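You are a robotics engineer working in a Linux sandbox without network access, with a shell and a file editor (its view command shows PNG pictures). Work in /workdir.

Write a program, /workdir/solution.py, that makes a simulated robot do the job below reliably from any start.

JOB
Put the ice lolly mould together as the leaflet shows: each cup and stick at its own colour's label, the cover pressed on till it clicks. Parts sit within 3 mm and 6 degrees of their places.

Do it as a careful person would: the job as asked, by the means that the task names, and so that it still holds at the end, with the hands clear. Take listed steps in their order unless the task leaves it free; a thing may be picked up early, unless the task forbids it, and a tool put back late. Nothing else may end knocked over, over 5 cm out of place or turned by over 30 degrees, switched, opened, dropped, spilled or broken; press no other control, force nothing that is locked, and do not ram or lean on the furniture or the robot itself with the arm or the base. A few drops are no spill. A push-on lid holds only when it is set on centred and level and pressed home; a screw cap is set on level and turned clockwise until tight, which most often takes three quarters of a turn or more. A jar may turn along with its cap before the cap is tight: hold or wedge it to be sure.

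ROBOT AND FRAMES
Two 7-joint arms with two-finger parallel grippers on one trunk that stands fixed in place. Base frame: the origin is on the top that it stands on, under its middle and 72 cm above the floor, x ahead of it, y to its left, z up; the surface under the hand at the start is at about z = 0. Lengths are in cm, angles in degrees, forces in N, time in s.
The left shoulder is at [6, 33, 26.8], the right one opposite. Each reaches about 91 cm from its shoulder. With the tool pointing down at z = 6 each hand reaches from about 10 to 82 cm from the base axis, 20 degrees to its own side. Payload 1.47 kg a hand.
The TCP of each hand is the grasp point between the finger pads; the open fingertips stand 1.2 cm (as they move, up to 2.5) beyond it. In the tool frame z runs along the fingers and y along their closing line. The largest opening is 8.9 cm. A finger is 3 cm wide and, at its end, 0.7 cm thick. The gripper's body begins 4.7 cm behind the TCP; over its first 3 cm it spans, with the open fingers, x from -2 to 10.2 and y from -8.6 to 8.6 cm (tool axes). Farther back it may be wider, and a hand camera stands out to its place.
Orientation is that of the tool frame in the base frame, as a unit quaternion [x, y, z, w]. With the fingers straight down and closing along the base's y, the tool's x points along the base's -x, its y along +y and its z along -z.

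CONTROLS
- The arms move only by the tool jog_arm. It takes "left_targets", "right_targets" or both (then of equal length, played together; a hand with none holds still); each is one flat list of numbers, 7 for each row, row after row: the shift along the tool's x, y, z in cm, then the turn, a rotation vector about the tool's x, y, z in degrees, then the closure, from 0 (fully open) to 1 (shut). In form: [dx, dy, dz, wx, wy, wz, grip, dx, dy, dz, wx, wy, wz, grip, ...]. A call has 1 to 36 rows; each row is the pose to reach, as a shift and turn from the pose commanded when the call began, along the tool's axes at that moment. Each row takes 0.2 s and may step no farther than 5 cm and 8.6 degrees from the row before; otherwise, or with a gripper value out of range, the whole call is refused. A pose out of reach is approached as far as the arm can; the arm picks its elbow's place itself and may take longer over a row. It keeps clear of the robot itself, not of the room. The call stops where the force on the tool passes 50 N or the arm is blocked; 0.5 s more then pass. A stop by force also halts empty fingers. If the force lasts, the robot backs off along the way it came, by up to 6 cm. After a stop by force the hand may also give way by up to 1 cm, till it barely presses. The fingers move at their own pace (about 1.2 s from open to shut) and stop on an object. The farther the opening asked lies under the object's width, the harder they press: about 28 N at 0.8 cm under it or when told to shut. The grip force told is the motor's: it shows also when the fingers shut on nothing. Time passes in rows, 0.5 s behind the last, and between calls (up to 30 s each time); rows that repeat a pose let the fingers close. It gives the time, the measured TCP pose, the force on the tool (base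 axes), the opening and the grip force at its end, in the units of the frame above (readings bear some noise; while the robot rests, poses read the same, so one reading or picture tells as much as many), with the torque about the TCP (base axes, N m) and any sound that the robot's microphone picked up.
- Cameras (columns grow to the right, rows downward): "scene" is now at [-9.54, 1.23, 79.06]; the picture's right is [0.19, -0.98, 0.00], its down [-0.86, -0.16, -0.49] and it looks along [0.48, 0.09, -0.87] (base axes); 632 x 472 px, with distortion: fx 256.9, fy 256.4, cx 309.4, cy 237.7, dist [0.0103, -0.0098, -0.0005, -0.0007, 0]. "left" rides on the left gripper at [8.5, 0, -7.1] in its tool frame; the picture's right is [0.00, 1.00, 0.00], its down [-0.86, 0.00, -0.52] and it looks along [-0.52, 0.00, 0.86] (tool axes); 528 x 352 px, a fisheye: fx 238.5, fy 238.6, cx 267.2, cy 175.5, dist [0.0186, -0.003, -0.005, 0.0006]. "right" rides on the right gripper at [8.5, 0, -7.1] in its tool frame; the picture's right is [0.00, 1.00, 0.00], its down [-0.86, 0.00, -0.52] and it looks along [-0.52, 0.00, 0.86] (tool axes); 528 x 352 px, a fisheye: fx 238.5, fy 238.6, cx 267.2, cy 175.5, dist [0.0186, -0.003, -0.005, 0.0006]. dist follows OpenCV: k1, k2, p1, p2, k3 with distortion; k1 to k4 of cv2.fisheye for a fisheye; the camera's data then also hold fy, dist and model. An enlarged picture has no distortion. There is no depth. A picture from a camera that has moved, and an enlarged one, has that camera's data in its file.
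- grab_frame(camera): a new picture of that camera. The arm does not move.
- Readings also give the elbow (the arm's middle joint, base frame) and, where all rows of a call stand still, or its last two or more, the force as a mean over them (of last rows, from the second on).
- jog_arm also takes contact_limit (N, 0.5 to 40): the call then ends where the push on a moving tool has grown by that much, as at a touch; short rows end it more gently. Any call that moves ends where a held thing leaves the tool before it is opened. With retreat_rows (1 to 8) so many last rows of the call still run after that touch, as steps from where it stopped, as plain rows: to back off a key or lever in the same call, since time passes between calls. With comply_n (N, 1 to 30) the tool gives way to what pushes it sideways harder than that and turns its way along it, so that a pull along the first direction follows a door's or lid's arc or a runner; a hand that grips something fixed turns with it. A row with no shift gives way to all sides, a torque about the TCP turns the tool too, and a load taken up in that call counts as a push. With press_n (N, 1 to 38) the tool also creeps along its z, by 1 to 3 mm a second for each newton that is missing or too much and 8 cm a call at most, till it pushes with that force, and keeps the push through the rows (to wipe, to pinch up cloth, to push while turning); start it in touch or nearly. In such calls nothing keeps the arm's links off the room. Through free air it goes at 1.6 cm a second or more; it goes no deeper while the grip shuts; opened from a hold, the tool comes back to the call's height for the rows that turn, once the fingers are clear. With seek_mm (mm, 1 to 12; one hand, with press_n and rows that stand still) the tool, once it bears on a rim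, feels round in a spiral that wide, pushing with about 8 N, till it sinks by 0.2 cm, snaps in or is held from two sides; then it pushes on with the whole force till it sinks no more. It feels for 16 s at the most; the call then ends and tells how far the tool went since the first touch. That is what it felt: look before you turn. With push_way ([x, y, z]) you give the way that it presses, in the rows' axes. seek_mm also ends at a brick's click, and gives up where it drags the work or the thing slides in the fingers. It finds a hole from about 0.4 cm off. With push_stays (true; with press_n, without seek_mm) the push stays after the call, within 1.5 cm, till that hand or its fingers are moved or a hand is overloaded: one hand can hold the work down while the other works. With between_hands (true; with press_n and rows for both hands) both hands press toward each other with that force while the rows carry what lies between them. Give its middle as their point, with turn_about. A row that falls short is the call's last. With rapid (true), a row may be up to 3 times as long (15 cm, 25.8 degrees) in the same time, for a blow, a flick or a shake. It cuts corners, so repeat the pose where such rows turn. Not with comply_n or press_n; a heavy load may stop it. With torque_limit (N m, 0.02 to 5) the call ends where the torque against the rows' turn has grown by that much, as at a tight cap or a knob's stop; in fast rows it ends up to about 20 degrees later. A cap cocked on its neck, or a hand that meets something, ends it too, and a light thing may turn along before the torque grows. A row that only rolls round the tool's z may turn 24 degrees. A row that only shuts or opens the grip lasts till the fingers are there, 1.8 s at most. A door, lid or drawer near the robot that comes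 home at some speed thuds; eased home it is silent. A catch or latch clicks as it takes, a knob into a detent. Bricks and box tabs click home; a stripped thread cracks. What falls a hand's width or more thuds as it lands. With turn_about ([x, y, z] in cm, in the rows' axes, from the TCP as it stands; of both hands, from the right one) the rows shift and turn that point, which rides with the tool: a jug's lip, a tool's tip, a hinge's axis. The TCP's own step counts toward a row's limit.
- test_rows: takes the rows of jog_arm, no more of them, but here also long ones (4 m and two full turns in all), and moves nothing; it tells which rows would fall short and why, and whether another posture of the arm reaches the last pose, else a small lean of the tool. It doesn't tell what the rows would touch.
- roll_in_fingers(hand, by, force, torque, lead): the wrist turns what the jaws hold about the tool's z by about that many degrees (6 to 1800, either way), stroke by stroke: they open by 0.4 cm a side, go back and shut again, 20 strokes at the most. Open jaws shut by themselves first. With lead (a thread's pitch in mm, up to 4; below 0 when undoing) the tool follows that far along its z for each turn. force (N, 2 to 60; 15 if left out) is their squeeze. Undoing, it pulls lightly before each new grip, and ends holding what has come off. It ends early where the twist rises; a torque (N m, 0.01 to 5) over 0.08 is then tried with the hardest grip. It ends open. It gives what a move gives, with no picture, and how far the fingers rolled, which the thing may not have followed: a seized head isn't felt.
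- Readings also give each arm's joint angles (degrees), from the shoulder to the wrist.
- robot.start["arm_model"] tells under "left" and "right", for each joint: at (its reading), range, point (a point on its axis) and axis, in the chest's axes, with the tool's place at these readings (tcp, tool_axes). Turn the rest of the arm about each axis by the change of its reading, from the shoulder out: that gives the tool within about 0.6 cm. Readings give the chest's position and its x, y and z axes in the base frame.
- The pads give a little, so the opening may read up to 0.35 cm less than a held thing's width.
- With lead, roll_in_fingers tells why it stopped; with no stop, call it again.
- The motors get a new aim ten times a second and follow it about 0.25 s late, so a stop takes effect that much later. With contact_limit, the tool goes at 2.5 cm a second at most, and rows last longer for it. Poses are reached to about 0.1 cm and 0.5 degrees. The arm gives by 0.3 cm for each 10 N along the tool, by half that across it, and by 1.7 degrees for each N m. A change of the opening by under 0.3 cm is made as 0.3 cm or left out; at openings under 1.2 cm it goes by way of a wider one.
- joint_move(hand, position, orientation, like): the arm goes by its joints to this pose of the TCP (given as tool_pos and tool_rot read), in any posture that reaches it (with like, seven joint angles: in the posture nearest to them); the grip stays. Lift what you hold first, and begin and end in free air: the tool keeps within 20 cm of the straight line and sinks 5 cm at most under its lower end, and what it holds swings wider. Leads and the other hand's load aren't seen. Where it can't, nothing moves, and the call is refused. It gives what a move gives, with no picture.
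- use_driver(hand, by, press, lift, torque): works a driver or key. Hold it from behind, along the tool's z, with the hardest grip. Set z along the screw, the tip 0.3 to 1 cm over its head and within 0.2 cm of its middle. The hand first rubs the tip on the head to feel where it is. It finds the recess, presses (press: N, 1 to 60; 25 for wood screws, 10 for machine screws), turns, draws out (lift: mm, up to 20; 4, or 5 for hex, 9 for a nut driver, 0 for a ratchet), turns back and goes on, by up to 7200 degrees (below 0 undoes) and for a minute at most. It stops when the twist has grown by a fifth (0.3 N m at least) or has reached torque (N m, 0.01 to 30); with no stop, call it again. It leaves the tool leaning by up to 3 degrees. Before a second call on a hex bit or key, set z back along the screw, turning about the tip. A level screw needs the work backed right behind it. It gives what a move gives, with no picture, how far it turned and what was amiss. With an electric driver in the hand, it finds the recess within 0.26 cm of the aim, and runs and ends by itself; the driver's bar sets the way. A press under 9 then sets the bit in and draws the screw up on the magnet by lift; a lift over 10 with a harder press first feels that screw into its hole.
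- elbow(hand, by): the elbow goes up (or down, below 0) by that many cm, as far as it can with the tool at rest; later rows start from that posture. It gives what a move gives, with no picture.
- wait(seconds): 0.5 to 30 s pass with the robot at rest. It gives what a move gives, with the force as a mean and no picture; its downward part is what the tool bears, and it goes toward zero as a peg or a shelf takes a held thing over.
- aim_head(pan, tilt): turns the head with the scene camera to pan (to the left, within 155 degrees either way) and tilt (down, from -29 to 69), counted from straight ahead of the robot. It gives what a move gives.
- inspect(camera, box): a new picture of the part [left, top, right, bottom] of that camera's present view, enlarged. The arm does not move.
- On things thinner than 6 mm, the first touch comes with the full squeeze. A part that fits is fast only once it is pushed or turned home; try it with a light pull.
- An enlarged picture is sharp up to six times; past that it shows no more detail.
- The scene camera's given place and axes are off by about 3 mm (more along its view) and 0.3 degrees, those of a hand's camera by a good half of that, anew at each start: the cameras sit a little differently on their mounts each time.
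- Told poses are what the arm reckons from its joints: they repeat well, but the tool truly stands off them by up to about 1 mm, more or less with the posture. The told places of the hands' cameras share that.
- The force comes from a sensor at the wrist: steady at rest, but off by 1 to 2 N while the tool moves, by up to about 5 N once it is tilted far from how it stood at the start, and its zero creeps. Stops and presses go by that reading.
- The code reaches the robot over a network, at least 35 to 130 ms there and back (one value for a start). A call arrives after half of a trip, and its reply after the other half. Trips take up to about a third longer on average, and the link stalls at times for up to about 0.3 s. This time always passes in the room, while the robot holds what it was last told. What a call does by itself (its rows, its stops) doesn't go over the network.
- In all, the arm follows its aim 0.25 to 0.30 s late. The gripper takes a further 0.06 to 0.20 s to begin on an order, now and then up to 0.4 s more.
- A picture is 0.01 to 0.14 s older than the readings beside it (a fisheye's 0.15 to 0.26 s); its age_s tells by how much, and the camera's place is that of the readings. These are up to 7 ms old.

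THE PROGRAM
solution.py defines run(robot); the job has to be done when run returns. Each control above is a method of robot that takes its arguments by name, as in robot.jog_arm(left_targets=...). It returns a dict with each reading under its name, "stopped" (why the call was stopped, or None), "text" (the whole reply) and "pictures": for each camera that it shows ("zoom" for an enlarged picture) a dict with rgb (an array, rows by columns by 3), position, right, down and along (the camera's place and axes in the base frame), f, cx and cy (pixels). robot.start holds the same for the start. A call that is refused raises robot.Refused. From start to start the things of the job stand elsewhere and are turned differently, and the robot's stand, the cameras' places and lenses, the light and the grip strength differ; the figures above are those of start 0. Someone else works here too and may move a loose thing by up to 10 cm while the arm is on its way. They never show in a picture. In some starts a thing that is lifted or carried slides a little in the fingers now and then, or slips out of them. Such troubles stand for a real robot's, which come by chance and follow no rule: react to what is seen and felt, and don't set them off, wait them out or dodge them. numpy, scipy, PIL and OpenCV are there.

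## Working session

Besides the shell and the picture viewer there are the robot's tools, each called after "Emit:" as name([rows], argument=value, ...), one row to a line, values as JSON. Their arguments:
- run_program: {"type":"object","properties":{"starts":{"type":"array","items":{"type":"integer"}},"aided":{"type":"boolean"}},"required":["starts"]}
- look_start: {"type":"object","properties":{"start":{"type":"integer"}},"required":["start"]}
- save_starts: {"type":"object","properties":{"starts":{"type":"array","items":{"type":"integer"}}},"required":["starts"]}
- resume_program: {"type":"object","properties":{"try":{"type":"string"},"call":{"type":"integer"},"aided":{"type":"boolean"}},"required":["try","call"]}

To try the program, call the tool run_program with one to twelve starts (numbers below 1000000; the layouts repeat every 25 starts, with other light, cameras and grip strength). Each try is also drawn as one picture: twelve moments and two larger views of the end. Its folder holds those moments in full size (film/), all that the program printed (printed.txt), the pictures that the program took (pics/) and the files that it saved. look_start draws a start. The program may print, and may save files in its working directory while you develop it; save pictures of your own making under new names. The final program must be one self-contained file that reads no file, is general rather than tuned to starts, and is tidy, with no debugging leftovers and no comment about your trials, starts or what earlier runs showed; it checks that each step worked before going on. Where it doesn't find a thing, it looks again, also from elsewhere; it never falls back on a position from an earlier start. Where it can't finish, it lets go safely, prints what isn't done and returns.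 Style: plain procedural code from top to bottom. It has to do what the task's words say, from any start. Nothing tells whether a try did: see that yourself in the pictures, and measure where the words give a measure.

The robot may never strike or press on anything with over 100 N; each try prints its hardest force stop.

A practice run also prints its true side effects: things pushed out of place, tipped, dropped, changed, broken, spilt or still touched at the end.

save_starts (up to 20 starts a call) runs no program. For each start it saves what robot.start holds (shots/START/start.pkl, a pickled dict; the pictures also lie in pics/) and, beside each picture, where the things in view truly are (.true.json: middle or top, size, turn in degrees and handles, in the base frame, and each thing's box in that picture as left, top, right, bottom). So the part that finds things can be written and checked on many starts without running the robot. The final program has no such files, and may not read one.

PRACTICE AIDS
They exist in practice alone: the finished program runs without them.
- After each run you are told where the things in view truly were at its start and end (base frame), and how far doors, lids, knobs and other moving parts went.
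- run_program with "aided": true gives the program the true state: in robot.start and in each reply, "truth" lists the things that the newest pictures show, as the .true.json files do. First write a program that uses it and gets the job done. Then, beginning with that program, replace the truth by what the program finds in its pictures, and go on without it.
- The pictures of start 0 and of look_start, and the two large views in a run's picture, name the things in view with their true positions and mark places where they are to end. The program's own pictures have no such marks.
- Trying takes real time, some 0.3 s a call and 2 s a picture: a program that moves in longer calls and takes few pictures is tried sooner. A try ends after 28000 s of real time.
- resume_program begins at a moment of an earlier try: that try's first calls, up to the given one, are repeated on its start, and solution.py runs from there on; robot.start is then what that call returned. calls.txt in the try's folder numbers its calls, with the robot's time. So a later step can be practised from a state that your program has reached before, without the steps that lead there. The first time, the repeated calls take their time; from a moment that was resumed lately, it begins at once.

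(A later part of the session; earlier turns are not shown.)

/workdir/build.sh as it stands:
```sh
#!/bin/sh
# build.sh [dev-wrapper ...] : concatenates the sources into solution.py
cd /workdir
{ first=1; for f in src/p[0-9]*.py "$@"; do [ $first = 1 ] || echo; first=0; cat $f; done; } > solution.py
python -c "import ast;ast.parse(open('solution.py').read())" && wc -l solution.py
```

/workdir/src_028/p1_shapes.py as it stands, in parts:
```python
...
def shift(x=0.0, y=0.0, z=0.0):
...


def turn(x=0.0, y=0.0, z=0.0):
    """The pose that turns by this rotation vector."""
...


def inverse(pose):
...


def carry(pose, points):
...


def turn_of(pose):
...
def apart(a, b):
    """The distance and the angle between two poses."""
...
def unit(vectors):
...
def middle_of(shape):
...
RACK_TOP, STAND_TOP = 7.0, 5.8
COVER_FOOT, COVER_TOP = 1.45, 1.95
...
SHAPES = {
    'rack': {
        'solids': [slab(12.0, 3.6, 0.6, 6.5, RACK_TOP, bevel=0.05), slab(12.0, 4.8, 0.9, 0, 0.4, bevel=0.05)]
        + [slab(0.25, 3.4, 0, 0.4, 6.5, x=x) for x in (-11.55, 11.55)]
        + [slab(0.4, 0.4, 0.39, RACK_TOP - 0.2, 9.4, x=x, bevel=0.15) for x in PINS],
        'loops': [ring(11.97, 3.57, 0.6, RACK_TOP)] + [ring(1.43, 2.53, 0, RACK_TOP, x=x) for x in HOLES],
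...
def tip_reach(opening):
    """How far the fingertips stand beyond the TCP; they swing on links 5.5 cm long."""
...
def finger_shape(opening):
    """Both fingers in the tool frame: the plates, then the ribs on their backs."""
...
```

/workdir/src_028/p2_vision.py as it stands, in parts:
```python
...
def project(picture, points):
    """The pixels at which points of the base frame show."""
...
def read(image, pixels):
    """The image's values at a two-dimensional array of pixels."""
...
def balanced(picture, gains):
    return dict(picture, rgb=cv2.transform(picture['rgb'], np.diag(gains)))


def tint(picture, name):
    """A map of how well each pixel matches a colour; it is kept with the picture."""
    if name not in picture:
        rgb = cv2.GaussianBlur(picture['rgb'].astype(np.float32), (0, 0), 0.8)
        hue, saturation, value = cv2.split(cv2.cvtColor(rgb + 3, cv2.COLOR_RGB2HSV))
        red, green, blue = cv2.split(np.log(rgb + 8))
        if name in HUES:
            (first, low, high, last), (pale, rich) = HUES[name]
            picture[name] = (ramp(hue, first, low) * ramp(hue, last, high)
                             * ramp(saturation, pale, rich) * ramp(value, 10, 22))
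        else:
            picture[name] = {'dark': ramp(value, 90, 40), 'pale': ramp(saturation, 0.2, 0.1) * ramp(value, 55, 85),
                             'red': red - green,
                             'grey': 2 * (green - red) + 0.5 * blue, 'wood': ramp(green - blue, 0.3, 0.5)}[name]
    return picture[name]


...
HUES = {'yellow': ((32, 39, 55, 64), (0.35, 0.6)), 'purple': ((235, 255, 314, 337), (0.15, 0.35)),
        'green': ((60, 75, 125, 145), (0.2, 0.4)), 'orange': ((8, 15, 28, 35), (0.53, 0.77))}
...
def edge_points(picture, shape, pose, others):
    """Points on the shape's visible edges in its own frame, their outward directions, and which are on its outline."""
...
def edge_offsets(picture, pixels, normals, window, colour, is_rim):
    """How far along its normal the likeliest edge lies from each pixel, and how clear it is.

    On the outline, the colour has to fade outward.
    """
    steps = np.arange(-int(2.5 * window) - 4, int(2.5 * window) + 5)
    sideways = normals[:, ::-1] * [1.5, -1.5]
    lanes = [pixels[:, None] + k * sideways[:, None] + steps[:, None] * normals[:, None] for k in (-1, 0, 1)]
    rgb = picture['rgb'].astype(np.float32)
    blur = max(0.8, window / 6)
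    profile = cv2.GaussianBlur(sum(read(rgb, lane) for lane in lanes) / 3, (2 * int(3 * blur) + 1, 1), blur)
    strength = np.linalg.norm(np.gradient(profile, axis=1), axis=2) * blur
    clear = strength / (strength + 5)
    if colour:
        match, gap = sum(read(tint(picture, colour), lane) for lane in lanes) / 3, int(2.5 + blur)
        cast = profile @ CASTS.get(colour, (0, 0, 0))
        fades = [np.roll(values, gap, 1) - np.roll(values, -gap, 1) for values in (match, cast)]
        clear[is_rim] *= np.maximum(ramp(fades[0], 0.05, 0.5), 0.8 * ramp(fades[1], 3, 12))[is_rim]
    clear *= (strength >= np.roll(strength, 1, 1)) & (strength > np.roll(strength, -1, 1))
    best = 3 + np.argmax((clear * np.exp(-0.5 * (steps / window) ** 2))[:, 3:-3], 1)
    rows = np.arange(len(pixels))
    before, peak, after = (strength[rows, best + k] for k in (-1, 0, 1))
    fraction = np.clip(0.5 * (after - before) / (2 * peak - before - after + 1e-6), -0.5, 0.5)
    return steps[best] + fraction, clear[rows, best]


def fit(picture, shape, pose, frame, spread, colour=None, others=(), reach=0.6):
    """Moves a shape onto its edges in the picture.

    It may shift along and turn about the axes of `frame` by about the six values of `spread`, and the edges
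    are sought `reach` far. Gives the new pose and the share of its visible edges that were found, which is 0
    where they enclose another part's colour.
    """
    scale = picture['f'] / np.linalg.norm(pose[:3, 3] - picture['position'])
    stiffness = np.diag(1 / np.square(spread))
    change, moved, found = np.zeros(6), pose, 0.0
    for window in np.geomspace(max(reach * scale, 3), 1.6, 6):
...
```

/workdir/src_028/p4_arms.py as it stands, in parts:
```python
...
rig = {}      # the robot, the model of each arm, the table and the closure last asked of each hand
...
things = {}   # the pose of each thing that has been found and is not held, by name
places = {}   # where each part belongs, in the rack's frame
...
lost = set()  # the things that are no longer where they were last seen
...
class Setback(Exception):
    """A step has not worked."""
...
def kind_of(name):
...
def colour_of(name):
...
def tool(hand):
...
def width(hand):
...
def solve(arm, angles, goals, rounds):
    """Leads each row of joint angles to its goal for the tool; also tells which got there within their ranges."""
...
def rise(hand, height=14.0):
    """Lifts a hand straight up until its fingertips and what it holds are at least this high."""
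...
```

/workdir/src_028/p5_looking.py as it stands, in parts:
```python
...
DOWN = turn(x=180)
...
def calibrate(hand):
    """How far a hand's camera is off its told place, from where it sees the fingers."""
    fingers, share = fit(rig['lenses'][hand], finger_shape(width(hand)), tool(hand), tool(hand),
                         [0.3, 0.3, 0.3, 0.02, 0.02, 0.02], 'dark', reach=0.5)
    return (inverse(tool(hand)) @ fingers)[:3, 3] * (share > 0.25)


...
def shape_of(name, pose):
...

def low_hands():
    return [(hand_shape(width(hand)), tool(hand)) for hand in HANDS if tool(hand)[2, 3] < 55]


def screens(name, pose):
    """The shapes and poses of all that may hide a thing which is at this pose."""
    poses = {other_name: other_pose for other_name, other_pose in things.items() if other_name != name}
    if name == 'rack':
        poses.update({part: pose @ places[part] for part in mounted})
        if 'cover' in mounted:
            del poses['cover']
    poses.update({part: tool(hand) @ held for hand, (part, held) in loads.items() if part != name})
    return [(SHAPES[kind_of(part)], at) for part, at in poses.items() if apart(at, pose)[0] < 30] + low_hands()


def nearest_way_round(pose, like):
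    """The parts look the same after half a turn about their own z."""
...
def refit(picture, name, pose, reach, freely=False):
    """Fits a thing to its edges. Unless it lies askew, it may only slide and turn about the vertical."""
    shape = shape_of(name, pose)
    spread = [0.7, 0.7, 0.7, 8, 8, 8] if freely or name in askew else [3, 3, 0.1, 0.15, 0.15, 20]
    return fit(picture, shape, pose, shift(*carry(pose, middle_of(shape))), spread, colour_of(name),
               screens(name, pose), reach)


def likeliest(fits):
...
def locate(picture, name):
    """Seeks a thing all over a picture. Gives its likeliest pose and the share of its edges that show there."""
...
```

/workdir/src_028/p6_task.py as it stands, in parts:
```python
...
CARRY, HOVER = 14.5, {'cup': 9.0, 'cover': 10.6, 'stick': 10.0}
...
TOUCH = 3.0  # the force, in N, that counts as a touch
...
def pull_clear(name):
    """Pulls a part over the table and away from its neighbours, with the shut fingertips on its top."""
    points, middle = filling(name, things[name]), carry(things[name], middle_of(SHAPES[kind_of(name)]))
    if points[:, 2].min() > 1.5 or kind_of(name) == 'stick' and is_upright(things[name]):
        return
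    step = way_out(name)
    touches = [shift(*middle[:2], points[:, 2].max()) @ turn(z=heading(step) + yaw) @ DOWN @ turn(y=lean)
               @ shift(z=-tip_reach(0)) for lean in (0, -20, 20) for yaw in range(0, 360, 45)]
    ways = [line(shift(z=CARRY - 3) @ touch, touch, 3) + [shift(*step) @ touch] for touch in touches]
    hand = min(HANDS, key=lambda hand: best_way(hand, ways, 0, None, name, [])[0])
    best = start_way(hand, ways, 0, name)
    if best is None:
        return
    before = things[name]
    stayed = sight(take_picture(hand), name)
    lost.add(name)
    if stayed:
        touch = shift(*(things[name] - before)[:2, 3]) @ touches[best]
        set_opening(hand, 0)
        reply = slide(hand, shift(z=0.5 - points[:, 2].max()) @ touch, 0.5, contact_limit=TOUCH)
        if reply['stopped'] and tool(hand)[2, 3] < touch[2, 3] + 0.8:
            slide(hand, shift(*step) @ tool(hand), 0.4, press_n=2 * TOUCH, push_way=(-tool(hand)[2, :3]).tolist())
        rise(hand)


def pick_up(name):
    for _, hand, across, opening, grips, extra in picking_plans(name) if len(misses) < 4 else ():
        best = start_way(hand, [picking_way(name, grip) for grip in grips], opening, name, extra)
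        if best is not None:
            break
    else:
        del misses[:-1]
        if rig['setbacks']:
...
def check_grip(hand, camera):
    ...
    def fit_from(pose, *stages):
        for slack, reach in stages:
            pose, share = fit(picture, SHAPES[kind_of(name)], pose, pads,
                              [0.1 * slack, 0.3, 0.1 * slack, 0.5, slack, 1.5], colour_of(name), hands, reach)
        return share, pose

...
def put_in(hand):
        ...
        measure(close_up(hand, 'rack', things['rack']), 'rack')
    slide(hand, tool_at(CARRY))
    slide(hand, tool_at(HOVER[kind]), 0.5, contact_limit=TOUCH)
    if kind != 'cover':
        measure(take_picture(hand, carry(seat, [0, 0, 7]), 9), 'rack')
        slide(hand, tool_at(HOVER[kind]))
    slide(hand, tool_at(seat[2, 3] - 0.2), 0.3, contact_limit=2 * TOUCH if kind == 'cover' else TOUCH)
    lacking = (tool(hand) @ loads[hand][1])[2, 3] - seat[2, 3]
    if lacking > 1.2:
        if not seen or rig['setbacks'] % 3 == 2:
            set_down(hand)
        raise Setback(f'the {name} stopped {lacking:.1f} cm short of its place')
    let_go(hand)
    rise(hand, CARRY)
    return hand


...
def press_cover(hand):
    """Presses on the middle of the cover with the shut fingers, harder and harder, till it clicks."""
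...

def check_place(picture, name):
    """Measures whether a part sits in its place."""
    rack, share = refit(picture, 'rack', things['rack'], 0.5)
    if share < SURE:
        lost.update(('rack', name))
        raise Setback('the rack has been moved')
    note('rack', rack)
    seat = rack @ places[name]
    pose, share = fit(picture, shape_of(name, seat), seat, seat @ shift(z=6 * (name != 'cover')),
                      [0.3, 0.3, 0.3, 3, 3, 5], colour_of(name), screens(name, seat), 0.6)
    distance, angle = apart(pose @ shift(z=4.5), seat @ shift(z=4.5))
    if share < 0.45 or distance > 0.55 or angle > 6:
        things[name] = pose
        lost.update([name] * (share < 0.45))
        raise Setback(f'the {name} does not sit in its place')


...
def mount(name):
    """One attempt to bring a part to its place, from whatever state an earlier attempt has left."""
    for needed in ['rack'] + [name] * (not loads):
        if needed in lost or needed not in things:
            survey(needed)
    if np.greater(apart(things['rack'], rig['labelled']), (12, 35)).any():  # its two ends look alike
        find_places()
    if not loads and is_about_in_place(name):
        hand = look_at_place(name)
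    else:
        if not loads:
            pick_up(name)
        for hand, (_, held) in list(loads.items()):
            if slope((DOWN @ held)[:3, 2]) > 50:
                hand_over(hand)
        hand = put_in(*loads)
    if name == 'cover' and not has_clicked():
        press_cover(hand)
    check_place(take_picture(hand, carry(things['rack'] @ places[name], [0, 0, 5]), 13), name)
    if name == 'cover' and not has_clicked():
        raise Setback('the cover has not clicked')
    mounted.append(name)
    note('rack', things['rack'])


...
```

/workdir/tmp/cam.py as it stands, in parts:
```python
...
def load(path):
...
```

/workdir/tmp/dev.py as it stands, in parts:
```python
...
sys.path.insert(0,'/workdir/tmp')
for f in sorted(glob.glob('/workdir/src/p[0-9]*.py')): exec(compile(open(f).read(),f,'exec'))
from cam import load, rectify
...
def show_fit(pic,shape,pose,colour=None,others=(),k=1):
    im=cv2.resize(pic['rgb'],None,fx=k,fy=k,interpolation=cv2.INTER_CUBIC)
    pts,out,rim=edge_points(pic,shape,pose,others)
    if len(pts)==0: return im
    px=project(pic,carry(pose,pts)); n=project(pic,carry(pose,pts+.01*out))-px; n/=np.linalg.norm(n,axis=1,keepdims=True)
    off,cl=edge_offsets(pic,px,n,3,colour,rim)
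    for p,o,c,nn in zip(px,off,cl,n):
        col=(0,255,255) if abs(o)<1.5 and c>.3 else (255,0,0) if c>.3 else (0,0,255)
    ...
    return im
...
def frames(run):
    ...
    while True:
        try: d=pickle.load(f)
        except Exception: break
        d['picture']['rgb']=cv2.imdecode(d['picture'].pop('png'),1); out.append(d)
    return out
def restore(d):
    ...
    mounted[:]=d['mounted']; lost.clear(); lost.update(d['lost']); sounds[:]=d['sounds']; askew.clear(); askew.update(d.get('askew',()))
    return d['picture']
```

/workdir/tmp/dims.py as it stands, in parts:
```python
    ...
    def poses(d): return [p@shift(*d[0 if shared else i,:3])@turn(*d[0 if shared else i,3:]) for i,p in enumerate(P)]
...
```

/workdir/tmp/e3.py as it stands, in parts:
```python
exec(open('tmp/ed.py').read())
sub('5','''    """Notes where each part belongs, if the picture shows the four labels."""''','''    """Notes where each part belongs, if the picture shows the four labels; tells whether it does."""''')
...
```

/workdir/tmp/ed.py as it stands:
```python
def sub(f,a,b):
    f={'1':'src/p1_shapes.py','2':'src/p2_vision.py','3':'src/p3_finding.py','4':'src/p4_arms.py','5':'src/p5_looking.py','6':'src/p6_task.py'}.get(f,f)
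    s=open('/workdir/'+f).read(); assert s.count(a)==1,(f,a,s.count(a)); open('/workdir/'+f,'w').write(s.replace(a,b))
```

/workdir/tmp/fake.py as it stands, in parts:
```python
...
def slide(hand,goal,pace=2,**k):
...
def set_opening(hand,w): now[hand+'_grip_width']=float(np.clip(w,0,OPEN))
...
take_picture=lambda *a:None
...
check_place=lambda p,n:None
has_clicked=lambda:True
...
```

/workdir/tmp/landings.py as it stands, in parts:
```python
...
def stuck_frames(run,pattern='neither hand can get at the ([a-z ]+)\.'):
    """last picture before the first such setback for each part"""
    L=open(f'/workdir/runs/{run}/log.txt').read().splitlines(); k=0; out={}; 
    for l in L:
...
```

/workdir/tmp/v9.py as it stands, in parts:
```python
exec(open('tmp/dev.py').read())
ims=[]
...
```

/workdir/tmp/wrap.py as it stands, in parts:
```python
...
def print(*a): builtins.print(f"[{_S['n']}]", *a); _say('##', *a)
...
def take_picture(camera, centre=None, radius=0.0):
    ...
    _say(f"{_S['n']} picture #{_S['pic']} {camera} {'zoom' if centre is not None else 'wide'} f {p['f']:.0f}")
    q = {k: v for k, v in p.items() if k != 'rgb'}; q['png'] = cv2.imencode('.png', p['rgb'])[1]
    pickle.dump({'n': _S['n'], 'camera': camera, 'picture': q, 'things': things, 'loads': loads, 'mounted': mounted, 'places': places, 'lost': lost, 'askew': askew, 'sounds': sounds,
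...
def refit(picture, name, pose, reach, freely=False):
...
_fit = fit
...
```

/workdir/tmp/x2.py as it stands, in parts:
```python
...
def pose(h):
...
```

```bash
cd /workdir && export OMP_NUM_THREADS=1; cat > tmp/e29.py <<'E'
exec(open('tmp/ed.py').read())
s=open('src/p2_vision.py').read()
i=s.index('def fit(picture')
s=s[:i]+'''def fit(picture, pieces, pose, frame, spread, others=(), reach=0.6):
    """Moves a body onto its edges in the picture. Each of its pieces is a shape, a shift within it and a colour.

    It may shift along and turn about the axes of `frame` by about the six values of `spread`, and the edges
    are sought `reach` far. Gives the new pose and the share of its visible edges that were found; those of a
    piece do not count where they enclose another part's colour.
    """
    scale = picture['f'] / np.linalg.norm(pose[:3, 3] - picture['position'])
    stiffness = np.diag(1 / np.square(spread))
    change, moved = np.zeros(6), pose
    for window in np.geomspace(max(reach * scale, 3), 1.6, 6):
        placed = [(shape, moved @ place) for shape, place, _ in pieces]
        edges = [edge_points(picture, *placed[k], [*others, *placed[:k], *placed[k + 1:]]) for k in range(len(pieces))]
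        points, outward, is_rim = map(np.concatenate, zip(*edges))
        if len(points) < 15:
            return pose, 0.0
        owners = np.repeat(np.arange(len(pieces)), [len(own) for own, _, _ in edges])
        points += np.array([place[:3, 3] for _, place, _ in pieces])[owners]
        colours = [(owners == k, pieces[k][2]) for k in np.unique(owners)]
        for _ in range(3):
            world = carry(moved, points)
            pixels = project(picture, world)
            rates = np.stack([project(picture, world + 0.01 * axis) - pixels for axis in np.eye(3)], 2) / 0.01
            normals = unit(np.einsum('nij,nj->ni', rates, outward @ moved[:3, :3].T))
            offsets, clear = np.hstack([edge_offsets(picture, pixels[own], normals[own], window, colour, is_rim[own])
                                        for own, colour in colours])
            pull = np.einsum('ni,nij->nj', normals, rates)
            lever = world - carry(frame, change[:3])
            rows = np.hstack([pull @ frame[:3, :3], np.radians(np.cross(lever, pull)) @ frame[:3, :3]])
            step = np.zeros(6)
            for _ in range(3):
                weights = clear / (1 + ((offsets - rows @ step) / (0.6 * window)) ** 2) * 40 / window / len(points)
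                step = np.linalg.solve(rows.T * weights @ rows + stiffness,
                                       rows.T * weights @ offsets - stiffness @ change)
            change += step
            moved = frame @ shift(*change[:3]) @ turn(*change[3:]) @ inverse(frame) @ pose
    found = (np.abs(offsets - rows @ step) < 1.0 + 0.025 * scale) & (clear > 0.3)
    within = project(picture, carry(moved, points - 0.15 * outward))
    for own, colour in colours:
        if colour in HUES:
            matches = {name: read(tint(picture, name), within[None, own]).mean() for name in HUES}
            found[own] &= max(matches.values()) < matches[colour] + 0.15
    return moved, float(found.mean())
'''
open('src/p2_vision.py','w').write(s)
sub('2',"""    rgb = picture['rgb'].astype(np.float32)
    blur = max(0.8, window / 6)
    profile = cv2.GaussianBlur(sum(read(rgb, lane) for lane in lanes) / 3, (2 * int(3 * blur) + 1, 1), blur)
""","""    blur = max(0.8, window / 6)
    profile = cv2.GaussianBlur(sum(read(picture['rgb'], lane) for lane in lanes) / 3, (2 * int(3 * blur) + 1, 1), blur)
""")
sub('2',"return dict(picture, rgb=cv2.transform(picture['rgb'], np.diag(gains)))","return dict(picture, rgb=cv2.transform(picture['rgb'], np.diag(gains)).astype(np.float32))")
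sub('2',"rgb = cv2.GaussianBlur(picture['rgb'].astype(np.float32), (0, 0), 0.8)","rgb = cv2.GaussianBlur(picture['rgb'], (0, 0), 0.8)")
sub('5',"""    fingers, share = fit(rig['lenses'][hand], finger_shape(width(hand)), tool(hand), tool(hand),
                         [0.3, 0.3, 0.3, 0.02, 0.02, 0.02], 'dark', reach=0.5)""","""    fingers, share = fit(rig['lenses'][hand], [(finger_shape(width(hand)), shift(), 'dark')], tool(hand), tool(hand),
                         [0.3, 0.3, 0.3, 0.02, 0.02, 0.02], reach=0.5)""")
sub('5','''def low_hands():''','''def pieces_of(name, pose):
    """The pieces that a thing is recognised by; the rack's include the coloured parts in it."""
    parts = [part for part in mounted if name == 'rack' and colour_of(part)]
    return [(shape_of(name, pose), shift(), colour_of(name))] + [
        (shape_of(part, pose), places[part], colour_of(part)) for part in parts]


def low_hands():''')
sub('5',"""    poses = {other_name: other_pose for other_name, other_pose in things.items() if other_name != name}
    if name == 'rack':
        poses.update({part: pose @ places[part] for part in mounted})
        if 'cover' in mounted:
            del poses['cover']
""","""    poses = {part: at for part, at in things.items() if part not in [name] + mounted * (name == 'rack')}
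""")
sub('5',"""    shape = shape_of(name, pose)
    spread = [0.7, 0.7, 0.7, 8, 8, 8] if freely or name in askew else [3, 3, 0.1, 0.15, 0.15, 20]
    return fit(picture, shape, pose, shift(*carry(pose, middle_of(shape))), spread, colour_of(name),
               screens(name, pose), reach)""","""    middle = shift(*carry(pose, middle_of(shape_of(name, pose))))
    spread = [0.7, 0.7, 0.7, 8, 8, 8] if freely or name in askew else [3, 3, 0.1, 0.15, 0.15, 20]
    return fit(picture, pieces_of(name, pose), pose, middle, spread, screens(name, pose), reach)""")
sub('6',"""            pose, share = fit(picture, SHAPES[kind_of(name)], pose, pads,
                              [0.1 * slack, 0.3, 0.1 * slack, 0.5, slack, 1.5], colour_of(name), hands, reach)""","""            pose, share = fit(picture, [(SHAPES[kind_of(name)], shift(), colour_of(name))], pose, pads,
                              [0.1 * slack, 0.3, 0.1 * slack, 0.5, slack, 1.5], hands, reach)""")
sub('6',"""    pose, share = fit(picture, shape_of(name, seat), seat, seat @ shift(z=6 * (name != 'cover')),
                      [0.3, 0.3, 0.3, 3, 3, 5], colour_of(name), screens(name, seat), 0.6)""","""    pose, share = fit(picture, pieces_of(name, seat), seat, seat @ shift(z=6 * (name != 'cover')),
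                      [0.3, 0.3, 0.3, 3, 3, 5], screens(name, seat))""")
sub('tmp/dev.py',"d['picture']['rgb']=cv2.imdecode(d['picture'].pop('png'),1);","d['picture']['rgb']=cv2.imdecode(d['picture'].pop('png'),1);")
sub('tmp/dev.py',"    return d['picture']\n","    return dict(d['picture'],rgb=d['picture']['rgb'].astype(np.float32))\n")
sub('tmp/dev.py',"im=cv2.resize(pic['rgb'],None","im=cv2.resize(pic['rgb'].astype(np.uint8),None")
sub('tmp/wrap.py',"cv2.imencode('.png', p['rgb'])[1]","cv2.imencode('.png', p['rgb'].astype(np.uint8))[1]")
sub('tmp/wrap.py',"""def fit(picture, shape, pose, frame, spread, colour=None, others=(), reach=0.6):
    new, share = _fit(picture, shape, pose, frame, spread, colour, others, reach)
""","""def fit(picture, pieces, pose, frame, spread, others=(), reach=0.6):
    new, share = _fit(picture, pieces, pose, frame, spread, others, reach); colour = pieces[0][2]
""")
E
python tmp/e29.py
cat > tmp/ev29.py <<'E'
import sys,glob,time,pickle
src=sys.argv[1]
code=open('tmp/dev.py').read().replace('/workdir/src/',f'/workdir/{src}/')
exec(code)
out={}
for run in sys.argv[2:]:
    log=open(f'runs/{run}/log.txt').read().splitlines()
    for d in frames(run):
        if d['camera']=='scene' or not d['mounted'] or 'rack' not in d['truth']: continue
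        i=[k for k,l in enumerate(log) if l.startswith(f"{d['n']} picture")][0]
        nxt=log[i+1] if not log[i+1].startswith('---') else log[i+2]
        if 'locate rack' not in nxt and 'refit rack' not in nxt: continue
        p=restore(d); t0=time.process_time()
        if 'locate rack' in nxt: kind='locate'; a,b=refit(p,'rack',things['rack'],1.0)
        else: kind='check' if log[i+1].startswith('---') else 'measure'; a,b=refit(p,'rack',things['rack'],0.5)
        dt=time.process_time()-t0
        t=nearest_way_round(d['truth']['rack'],a); e=inverse(t)@a
        # wrong starts: one hole off
        w=[refit(p,'rack',t@shift(s*4.6),1.0) for s in (-1,1)] if kind=='locate' else []
        w=max([sh for q,sh in w if apart(q,t)[0]>1]+[0])
        out[run,d['n']]=(kind,len(mounted),e[0,3],e[1,3],e[2,3],turn_of(e)[2],b,w,dt,apart(things['rack'],t)[0])
pickle.dump(out,open(f'tmp/ev29_{src}.pkl','wb'))
E
R="028_start300 028_start307 028_start309 028_start311 028_start319 028_start316"; time python tmp/ev29.py src $R; time python tmp/ev29.py src_028 $R
cat > tmp/ev29b.py <<'E'
import pickle,numpy as np
A=pickle.load(open('tmp/ev29_src_028.pkl','rb')); B=pickle.load(open('tmp/ev29_src.pkl','rb'))
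for kind in ('locate','measure','check'):
  for lo,hi in ((1,3),(4,4),(5,5),(6,8)):
    ks=[k for k in B if k in A and A[k][0]==kind and lo<=A[k][1]<=hi and A[k][9]<1.5]
    if not ks: continue
    for nm,D in (('old',A),('new',B)):
        v=np.array([D[k][2:] for k in ks])
        print(kind,lo,hi,nm,len(ks),'rms',np.sqrt((v[:,:4]**2).mean(0)).round(2),'max',np.abs(v[:,:4]).max(0).round(2),'share',np.percentile(v[:,4],[0,10,50]).round(2),'wrong',np.percentile(v[:,5],[50,100]).round(2),'t',v[:,6].mean().round(2))
for k in B:
    if k in A and A[k][9]>=1.5: print(k,A[k][:2],np.round(A[k][2:8],2),np.round(B[k][2:8],2))
E
python tmp/ev29b.py
```

```text
locate 1 3 old 19 rms [0.12 0.14 0.06 0.42] max [0.22 0.25 0.12 0.8 ] share [0.82 0.86 0.92] wrong [0.71 0.81] t 0.1
locate 1 3 new 19 rms [0.1  0.15 0.06 0.38] max [0.2  0.27 0.13 0.86] share [0.85 0.89 0.94] wrong [0.43 0.7 ] t 0.17
locate 4 4 old 11 rms [0.25 0.27 0.1  0.71] max [0.46 0.44 0.22 1.26] share [0.6  0.64 0.73] wrong [0.65 0.78] t 0.09
locate 4 4 new 11 rms [0.09 0.14 0.05 0.56] max [0.17 0.32 0.11 0.84] share [0.78 0.78 0.84] wrong [0.11 0.19] t 0.23
locate 5 5 old 6 rms [0.17 0.13 0.07 0.46] max [0.33 0.2  0.1  0.69] share [0.83 0.83 0.86] wrong [0.64 0.68] t 0.14
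locate 5 5 new 6 rms [0.17 0.13 0.07 0.46] max [0.32 0.21 0.1  0.7 ] share [0.8  0.81 0.86] wrong [0.61 0.65] t 0.25
locate 6 8 old 18 rms [0.17 0.12 0.04 0.48] max [0.29 0.23 0.09 0.87] share [0.74 0.85 0.88] wrong [0.58 0.66] t 0.14
locate 6 8 new 18 rms [0.17 0.12 0.04 0.49] max [0.29 0.22 0.08 0.84] share [0.72 0.84 0.88] wrong [0.41 0.55] t 0.31
measure 1 3 old 19 rms [0.09 0.13 0.05 0.36] max [0.17 0.26 0.09 0.75] share [0.81 0.85 0.96] wrong [0. 0.] t 0.16
measure 1 3 new 19 rms [0.08 0.14 0.05 0.36] max [0.14 0.26 0.09 0.75] share [0.81 0.84 0.94] wrong [0. 0.] t 0.22
measure 4 4 old 9 rms [0.35 0.31 0.14 0.75] max [0.61 0.49 0.23 1.35] share [0.5  0.55 0.6 ] wrong [0. 0.] t 0.09
measure 4 4 new 9 rms [0.17 0.13 0.08 0.63] max [0.44 0.26 0.14 0.96] share [0.46 0.68 0.76] wrong [0. 0.] t 0.23
measure 5 5 old 6 rms [0.15 0.13 0.03 0.52] max [0.25 0.19 0.04 0.78] share [0.81 0.83 0.89] wrong [0. 0.] t 0.24
measure 5 5 new 6 rms [0.15 0.13 0.03 0.52] max [0.25 0.19 0.04 0.78] share [0.81 0.83 0.88] wrong [0. 0.] t 0.36
measure 6 8 old 18 rms [0.17 0.15 0.04 0.53] max [0.27 0.28 0.08 1.05] share [0.67 0.79 0.87] wrong [0. 0.] t 0.26
measure 6 8 new 18 rms [0.17 0.16 0.03 0.48] max [0.27 0.29 0.06 0.74] share [0.75 0.81 0.86] wrong [0. 0.] t 0.43
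check 1 3 old 18 rms [0.11 0.1  0.05 0.4 ] max [0.2  0.18 0.11 0.79] share [0.89 0.91 0.95] wrong [0. 0.] t 0.13
check 1 3 new 18 rms [0.1  0.11 0.05 0.4 ] max [0.19 0.18 0.13 0.81] share [0.91 0.91 0.94] wrong [0. 0.] t 0.21
check 4 4 old 7 rms [0.76 0.11 0.1  0.41] max [1.94 0.21 0.16 0.74] share [0.86 0.88 0.98] wrong [0. 0.] t 0.1
check 4 4 new 7 rms [0.76 0.11 0.1  0.41] max [1.94 0.21 0.16 0.74] share [0.86 0.86 0.98] wrong [0. 0.] t 0.19
check 5 5 old 6 rms [0.13 0.13 0.04 0.48] max [0.24 0.23 0.07 0.8 ] share [0.73 0.76 0.88] wrong [0. 0.] t 0.19
check 5 5 new 6 rms [0.13 0.13 0.04 0.48] max [0.24 0.22 0.07 0.77] share [0.75 0.77 0.86] wrong [0. 0.] t 0.32
check 6 8 old 18 rms [0.18 0.16 0.06 0.51] max [0.43 0.3  0.11 0.91] share [0.7  0.71 0.87] wrong [0. 0.] t 0.19
check 6 8 new 18 rms [0.18 0.16 0.06 0.42] max [0.41 0.29 0.11 0.77] share [0.75 0.79 0.86] wrong [0. 0.] t 0.36
('028_start307', 125) ('locate', 4) [-4.71  0.2   0.12 -0.14  0.75  0.61] [-4.54  0.18  0.11 -0.25  0.16  0.15]
('028_start311', 112) ('locate', 4) [ 5.13  0.02 -0.02 -1.08  0.57  0.58] [ 4.63 -0.08 -0.04 -0.85  0.13  0.1 ]
('028_start319', 220) ('locate', 4) [ 6.46  0.27 -0.01 -0.55  0.66  0.64] [ 6.45  0.24 -0.01 -0.82  0.23  0.21]
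('028_start319', 221) ('measure', 4) [ 6.47  0.13  0.02 -0.19  0.57  0.  ] [ 6.51  0.21  0.01 -0.89  0.2   0.  ]
('028_start319', 241) ('check', 4) [ 6.13 -0.05 -0.    1.21  0.84  0.  ] [ 6.13 -0.05 -0.    1.21  0.84  0.  ]
real	1m11.914s
user	1m11.281s
sys	0m0.490s

real	0m40.236s
user	0m39.795s
sys	0m0.201s
```

```bash
cd /workdir && export OMP_NUM_THREADS=1; cat > tmp/e30.py <<'E'
exec(open('tmp/ed.py').read())
sub('6',"    if lacking > 1.2:\n","    if lacking > (0.7 if kind == 'cover' else 1.2):\n")
sub('6',"""    set_opening(hand, 0)
    top = nearest_way_round(things['rack'] @ shift(z=RACK_TOP + COVER_TOP + tip_reach(0)) @ DOWN, tool(hand))
    slide(hand, shift(z=3) @ top)
    slide(hand, shift(z=-0.3) @ top, 0.3, contact_limit=TOUCH)
    if abs(tool(hand)[2, 3] - top[2, 3] - 0.3) < 1.0:
        for _ in range(10):
            if has_clicked() or slide(hand, shift(z=-0.25) @ rig[hand]['aim'])['stopped']:
                break
    rise(hand, CARRY)
""","""    set_opening(hand, 0)
    height = RACK_TOP + COVER_TOP + tip_reach(0)
    top = nearest_way_round(things['rack'] @ shift(z=height) @ DOWN, tool(hand))
    slide(hand, shift(z=3) @ top)
    slide(hand, shift(z=-0.3) @ top, 0.3, contact_limit=TOUCH)
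    if abs(tool(hand)[2, 3] - height - 0.15) < 0.3 + 0.05 * rig['setbacks']:  # else it is not on its pins
        for _ in range(10):
            if has_clicked() or slide(hand, shift(z=-0.25) @ rig[hand]['aim'])['stopped']:
                break
    rise(hand, CARRY)
    if not has_clicked():
        lost.update(('rack', 'cover'))
        raise Setback('the cover has not clicked')
""")
sub('6',"""def check_place(picture, name):
    \"\"\"Measures whether a part sits in its place.\"\"\"
""","""def check_place(hand, name):
    \"\"\"Measures whether a cup or stick sits in its place.\"\"\"
    picture = take_picture(hand, carry(things['rack'] @ places[name], [0, 0, 5]), 13)
""")
sub('6',"""seat, seat @ shift(z=6 * (name != 'cover')),
                      [0.3, 0.3, 0.3, 3, 3, 5], screens(name, seat))""","""seat, seat @ shift(z=6), [0.3, 0.3, 0.3, 3, 3, 5],
                      screens(name, seat))""")
sub('6',"""    if name == 'cover' and not has_clicked():
        press_cover(hand)
    check_place(take_picture(hand, carry(things['rack'] @ places[name], [0, 0, 5]), 13), name)
    if name == 'cover' and not has_clicked():
        raise Setback('the cover has not clicked')
""","""    if name != 'cover':
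        check_place(hand, name)
    elif not has_clicked():
        press_cover(hand)
""")
E
python tmp/e30.py; cat tmp/smoke.py; cat tmp/fake.py | head -80
cat > tmp/ev30.py <<'E'
exec(open('tmp/dev.py').read())
for run in sorted(glob.glob('runs/02[3678]_*')):
    run=run[5:]
    if not os.path.exists(f'runs/{run}/frames.pkl'): continue
    F=frames(run)
    for a,b in zip(F,F[1:]):
        if any(n=='cover' for n,_ in a['loads'].values()) and a['picture'].get('model')=='fisheye' and b['n']==a['n']+1 and a['camera'] in a['loads']:
            p=restore(a); k=things['rack']; t0=time.process_time(); r,s=locate(p,'rack'); dt=time.process_time()-t0; q=restore(b)
            r2,s2=likeliest(refit(q,'rack',r,x) for x in (.5,1))
            t=nearest_way_round(a['truth']['rack'],r); e=inverse(t)@r; e2=inverse(t)@r2
            print(run,a['n'],f'{s:.2f} {s2:.2f}',e[:3,3].round(2),turn_of(e)[2].round(1),e2[:3,3].round(2),turn_of(e2)[2].round(1),f'{dt:.1f}s',flush=True)
E
python tmp/ev30.py
```

```text
exec(open('/workdir/tmp/dev.py').read())
# vision smoke test on recorded scene zooms: every thing's best sighting against the truth
for run in sys.argv[1:]:
    F=frames(run); p=restore(F[0]); T=F[3]['truth'] | F[0]['truth']|F[1]['truth']|F[2]['truth']; out=[]
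    st=pickle.load(open(f'/workdir/runs/{run}/start.pkl','rb')); lf=things.pop('leaflet'); things['leaflet']=locate(dict(st['pictures']['scene']),'leaflet')[0]
    if things['leaflet'] is None or apart(lf,things['leaflet'])[0]>1: out.append('LEAFLET!')
    for n in ['rack','wood stand',*PARTS]:
        sh=recognise(n,[d['picture'] for d in F[:3]])
        out.append(f"{n[0]+kind_of(n)[:2]}:{sh:.2f}"+(f"/{apart(things[n]@shift(z=4),T[n]@shift(z=4))[0]:.1f}" if n in things and n in T else '' if n in things else '!'))
    print(run,' '.join(out),flush=True)
exec(open('/workdir/tmp/dev.py').read())
np.set_printoptions(precision=1,suppress=True,linewidth=200)
def put(hand,q):
    p=links(rig[hand],q[None])[0,7]
    now[hand+'_joint angles']=list(q); now[hand+'_tool_pos']=list(p[:3,3]); now[hand+'_tool_rot']=Rotation.from_matrix(p[:3,:3]).as_quat(); rig[hand]['aim']=p
stat={'calls':0,'room':9}
def travel(hand,goal):
    r=route(hand,goal); put(hand,goal); stat['calls']+=sum(1+int((np.abs(b-a)/[45,45,45,45,70,70,180]).max()) for a,b in zip(r,r[1:]))
    if len(r)>4: print('   long route',hand,len(r))
def slide(hand,goal,pace=2,**k):
    if hand in loads and k:
        low=carry(goal@loads[hand][1],np.vstack([b['points'] for b in SHAPES[kind_of(loads[hand][0])]['solids']]))[:,2].min()
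        if low<0: goal=shift(z=-low)@goal
    q=joints(hand)[None]; a=tool(hand)
    for g in np.linspace(a,goal,4)[1:] if apart(a,goal)[1]<3 else [goal]:
        u,_,vt=np.linalg.svd(g[:3,:3]); g=g.copy(); g[:3,:3]=u@vt
        q,ok=solve(rig[hand],q,g[None],10)
    if not ok[0]: print('   slide not ok',hand,q,goal[:3,3])
    put(hand,q[0]); stat['calls']+=1
    room=clearance(hand,q,width(hand))[0][0]
    if room<0: print('   arm room',hand,room)
    return {'stopped':None}
def set_opening(hand,w): now[hand+'_grip_width']=float(np.clip(w,0,OPEN))
def close_on(hand,name,grip,across):
    now[hand+'_grip_width']=across; rig[hand]['holding']=across; loads[hand]=name,inverse(grip)
    log.append(f"{name}:{hand[0]}{slope(-tool(hand)[:3,2]):.0f}"+('' if across==TOP_GRIPS[kind_of(name)][0][1] else f'/{across}')+('F' if joints(hand)[5]<0 else '')+(f"[{tool(other(hand))[:3,2]}]" if len(loads)>1 else ''))
take_picture=lambda *a:None
sight=lambda p,n:True
look_round=lambda p,n:None
refit=lambda p,n,pose,r,f=0:(pose,1)
check_grip=lambda h,c:True
fit=lambda p,s,pose,*a,**k:(pose,1)
check_place=lambda p,n:None
has_clicked=lambda:True
def survey(n): lost.discard(n)
if os.path.exists('/workdir/tmp/fake_extra.py'): exec(open('/workdir/tmp/fake_extra.py').read())
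for s in [int(a) for a in sys.argv[1:]] or range(25):
    st=start_of(s); now.clear(); now.update(st); things.clear(); things.update({k:v for k,v in truth_things(s).items() if k!='stand'}); loads.clear(); mounted.clear(); lost.clear()
    if s==6: things['purple stick']=on_table(0.5,-17,-139)@shift(z=.6)
    rig.update(random=np.random.default_rng(0),table=find_table(st['pictures']['scene']),setbacks=0)
    for h in HANDS: rig[h]=model_arm(h); rig[h]['aim']=tool(h)
    places['cover']=shift(z=7)
    for c,x in zip(('orange','green','purple','yellow'),HOLES): places[c+' cup']=shift(x,0,.8); places[c+' stick']=shift(x,0,3.75)
    rig['labelled']=things['rack']; log=[]; t0=time.time(); stat['calls']=0
    for h in HANDS: park(h)
    for n in PARTS:
        if n not in things: print('   unknown',n); continue
        try: persist(mount,n)
        except Setback as e: print('   FAIL',n,e); loads.clear()
    print(s,' '.join(log).replace(' cup','C').replace(' stick','S').replace('yellow','y').replace('purple','p').replace('green','g').replace('orange','o'),stat['calls'],round(time.time()-t0),flush=True)
023_start103 109 0.80 0.76 [ 0.    0.01 -0.01] -0.6 [-0.01 -0.04 -0.01] -0.4 1.6s
023_start104 106 0.84 0.82 [ 0.11 -0.03 -0.01] -0.3 [ 0.12 -0.08  0.01] -0.4 1.5s
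023_start106 120 0.86 0.84 [ 0.07 -0.17  0.13] -0.3 [ 0.12 -0.13  0.14] -0.2 1.8s
023_start139 121 0.81 0.81 [-0.12 -0.1   0.02] 0.7 [-0.   -0.06  0.02] 0.5 1.7s
023_start158 158 0.81 0.83 [-0.02 -0.09  0.03] -0.1 [ 0.   -0.09  0.05] -0.2 1.9s
023_start163 204 0.81 0.77 [0.09 0.09 0.02] -0.1 [0.1  0.07 0.03] 0.1 1.8s
023_start169 108 0.88 0.82 [-0.18  0.1  -0.05] -0.2 [-0.23  0.09 -0.04] 0.0 1.6s
023_start175 108 0.92 0.85 [ 0.06 -0.16  0.  ] -0.1 [-0.01 -0.22 -0.03] 0.2 0.7s
023_start175 112 0.88 0.86 [ 0.05 -0.16  0.04] -0.1 [ 0.01 -0.2  -0.02] 0.2 1.2s
023_start181 124 0.82 0.82 [-0.3   0.13  0.04] -0.4 [-0.26  0.14  0.04] -0.2 1.9s
023_start195 109 0.78 0.77 [ 0.01  0.15 -0.07] -0.7 [-0.02  0.18 -0.07] -0.7 1.5s
023_start24 175 0.83 0.82 [0.14 0.05 0.01] 0.3 [0.13 0.06 0.02] 0.4 1.8s
023_start37 113 0.84 0.79 [ 0.12  0.03 -0.04] 0.5 [ 0.1   0.07 -0.02] 0.7 1.7s
026_start200 93 0.93 0.97 [-0.1   0.23 -0.07] -0.0 [-0.08  0.25 -0.06] 0.2 0.6s
026_start202 66 0.93 0.96 [ 0.02  0.09 -0.05] -0.4 [ 0.06  0.09 -0.01] -0.3 0.5s
026_start206 106 0.89 0.79 [-0.06  0.12 -0.06] -0.4 [-0.06  0.12 -0.04] -0.3 0.8s
026_start217 163 0.93 0.92 [ 0.31 -0.16 -0.08] -0.2 [ 0.34 -0.11 -0.11] -0.1 0.6s
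026_start219 106 0.93 0.91 [ 0.08 -0.09 -0.07] -0.5 [ 0.1  -0.12 -0.04] -0.4 0.6s
026_start223 105 0.93 0.90 [ 0.28  0.04 -0.12] -0.1 [ 0.28  0.   -0.1 ] -0.1 0.6s
027_start202 126 0.91 0.94 [ 0.15  0.18 -0.07] 0.4 [ 0.14  0.16 -0.05] 0.5 0.8s
027_start210 142 0.91 0.89 [ 0.12  0.06 -0.05] -0.2 [ 0.12  0.06 -0.05] -0.1 0.7s
027_start214 119 0.88 0.88 [ 0.03  0.04 -0.09] 0.4 [ 0.03 -0.01 -0.06] 0.4 1.0s
027_start217 182 0.87 0.94 [ 0.05 -0.29 -0.07] 0.3 [ 0.03 -0.27 -0.05] 0.5 1.0s
027_start219 129 0.90 0.91 [ 0.03 -0.11 -0.04] -0.6 [ 0.03 -0.15 -0.03] -0.5 0.8s
027_start223 177 0.94 0.93 [ 0.17  0.12 -0.08] 0.2 [ 0.12  0.14 -0.06] 0.3 0.7s
028_start300 108 0.84 0.79 [-0.1   0.1   0.04] 0.4 [-0.14  0.07  0.03] 0.6 1.1s
028_start300 116 0.85 0.79 [-0.09  0.09 -0.01] 0.4 [-0.1   0.07  0.01] 0.5 1.4s
028_start301 152 0.83 0.78 [ 0.01 -0.22 -0.08] 0.2 [-0.01 -0.21 -0.09] 0.2 1.8s
028_start302 106 0.85 0.82 [-0.18  0.04 -0.09] 0.1 [-0.21  0.05 -0.12] 0.0 1.5s
028_start305 172 0.82 0.77 [ 0.04 -0.09 -0.08] -0.2 [ 0.03 -0.08 -0.05] -0.2 1.8s
028_start306 142 0.82 0.82 [0.19 0.28 0.03] -0.4 [0.19 0.26 0.05] -0.3 1.9s
028_start307 109 0.85 0.78 [ 0.04 -0.1   0.02] -0.8 [-0.   -0.07  0.01] -0.9 1.5s
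028_start307 113 0.83 0.81 [ 0.07 -0.13  0.05] -0.8 [-0.01 -0.09  0.03] -0.8 1.5s
028_start307 129 0.78 0.75 [ 0.02 -0.07 -0.02] -0.7 [-0.03 -0.12 -0.01] -0.4 1.1s
028_start308 116 0.84 0.81 [-0.07  0.21  0.01] 0.0 [-0.04  0.22  0.04] -0.0 1.6s
028_start309 108 0.78 0.77 [-0.11  0.06  0.01] 0.0 [-0.1   0.05 -0.  ] 0.0 1.6s
028_start311 115 0.88 0.85 [ 0.03 -0.05 -0.06] -0.8 [-0.02 -0.06 -0.06] -0.7 1.8s
028_start313 169 0.84 0.82 [-0.08  0.02  0.03] -0.2 [-0.06 -0.01  0.05] -0.1 1.5s
028_start316 119 0.90 0.88 [-0.14  0.03 -0.02] 0.4 [-0.15  0.02 -0.01] 0.3 1.1s
028_start319 220 0.23 0.20 [ 6.45  0.24 -0.01] -0.8 [ 6.51  0.21 -0.  ] -0.9 1.2s
028_start319 255 0.83 0.79 [ 0.03  0.12 -0.05] 0.1 [ 0.12  0.01 -0.01] 0.2 1.5s
```

```bash
cd /workdir && export OMP_NUM_THREADS=1; cat > tmp/ev31.py <<'E'
import sys
src=sys.argv[1]
exec(open('tmp/dev.py').read().replace('/workdir/src/',f'/workdir/{src}/'))
out={}
for run in sorted(glob.glob('runs/02[3678]_*')):
    run=run[5:]
    if not os.path.exists(f'runs/{run}/frames.pkl'): continue
    F=[d for d in frames(run) if d['camera']=='scene' and d['mounted'] and 'rack' in d['truth']]
    for d in F[1::3]:
        p=restore(d); t=nearest_way_round(d['truth']['rack'],things['rack'])
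        if apart(t,things['rack'])[0]>1.5: continue
        r,s=refit(p,'rack',things['rack'],1.0); e=inverse(t)@r
        out[run,d['n']]=(len(mounted),s,e[0,3],e[1,3],turn_of(e)[2])
pickle.dump(out,open(f'tmp/ev31_{src}.pkl','wb'))
E
python tmp/ev31.py src; python tmp/ev31.py src_028; python - <<'E'
import pickle,numpy as np
A=pickle.load(open('tmp/ev31_src_028.pkl','rb')); B=pickle.load(open('tmp/ev31_src.pkl','rb'))
for nm,D in (('old',A),('new',B)):
    v=np.array(list(D.values())); print(nm,len(v),np.percentile(v[:,1],[0,5,25,50]).round(2),np.sqrt((v[:,2:]**2).mean(0)).round(2),np.abs(v[:,2:]).max(0).round(2))
for k in B:
    if B[k][1]<0.68: print(k,np.round(A[k],2),np.round(B[k],2))
E
sed -i "s/pic'\]=cv2/pic']=cv2/" tmp/smoke.py; sed -i "s/\[d\['picture'\] for d in F\[:3\]\]/[dict(d['picture'],rgb=d['picture']['rgb'].astype(np.float32)) for d in F[:3]]/; s/locate(dict(st\['pictures'\]\['scene'\]),/locate(balanced(st['pictures']['scene'],white_balance(st['pictures']['scene'])),/" tmp/smoke.py; sed -i "s/find_table(st\['pictures'\]\['scene'\])/find_table(balanced(st['pictures']['scene'],np.ones(3)))/" tmp/fake.py; python tmp/smoke.py 028_start300; python tmp/fake.py 8
```

```text
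old 49 [0.73 0.77 0.84 0.87] [0.41 0.3  0.4 ] [0.79 0.58 1.02]
new 49 [0.78 0.8  0.85 0.87] [0.4  0.3  0.42] [0.7  0.59 1.16]
028_start300 rra:0.96/0.6 wst:0.74 ycu:1.00/0.6 pcu:0.84/0.6 gcu:1.00/0.6 ocu:0.87/0.5 cco:0.88/0.5 yst:1.00/0.6 pst:1.00/0.7 gst:0.89/0.5 ost:0.00!
Trying again: the green stick has to be gripped anew to pass it on.
   long route right 6
8 yC:l0 pC:l0 gC:l0 oC:l0 cover:r0 yS:l0 pS:l0 gS:l0/2.2 gS:l0/1.3 gS:r4[[-0.2 -1.   0.2]] oS:l0 155 39
```

```bash
cd /workdir && sed -n 1,34p runs/028_start300/log.txt | grep -n 'orange stick' ; cp -r src src_029; ./build.sh tmp/wrap.py
```

```text
1834 solution.py
```

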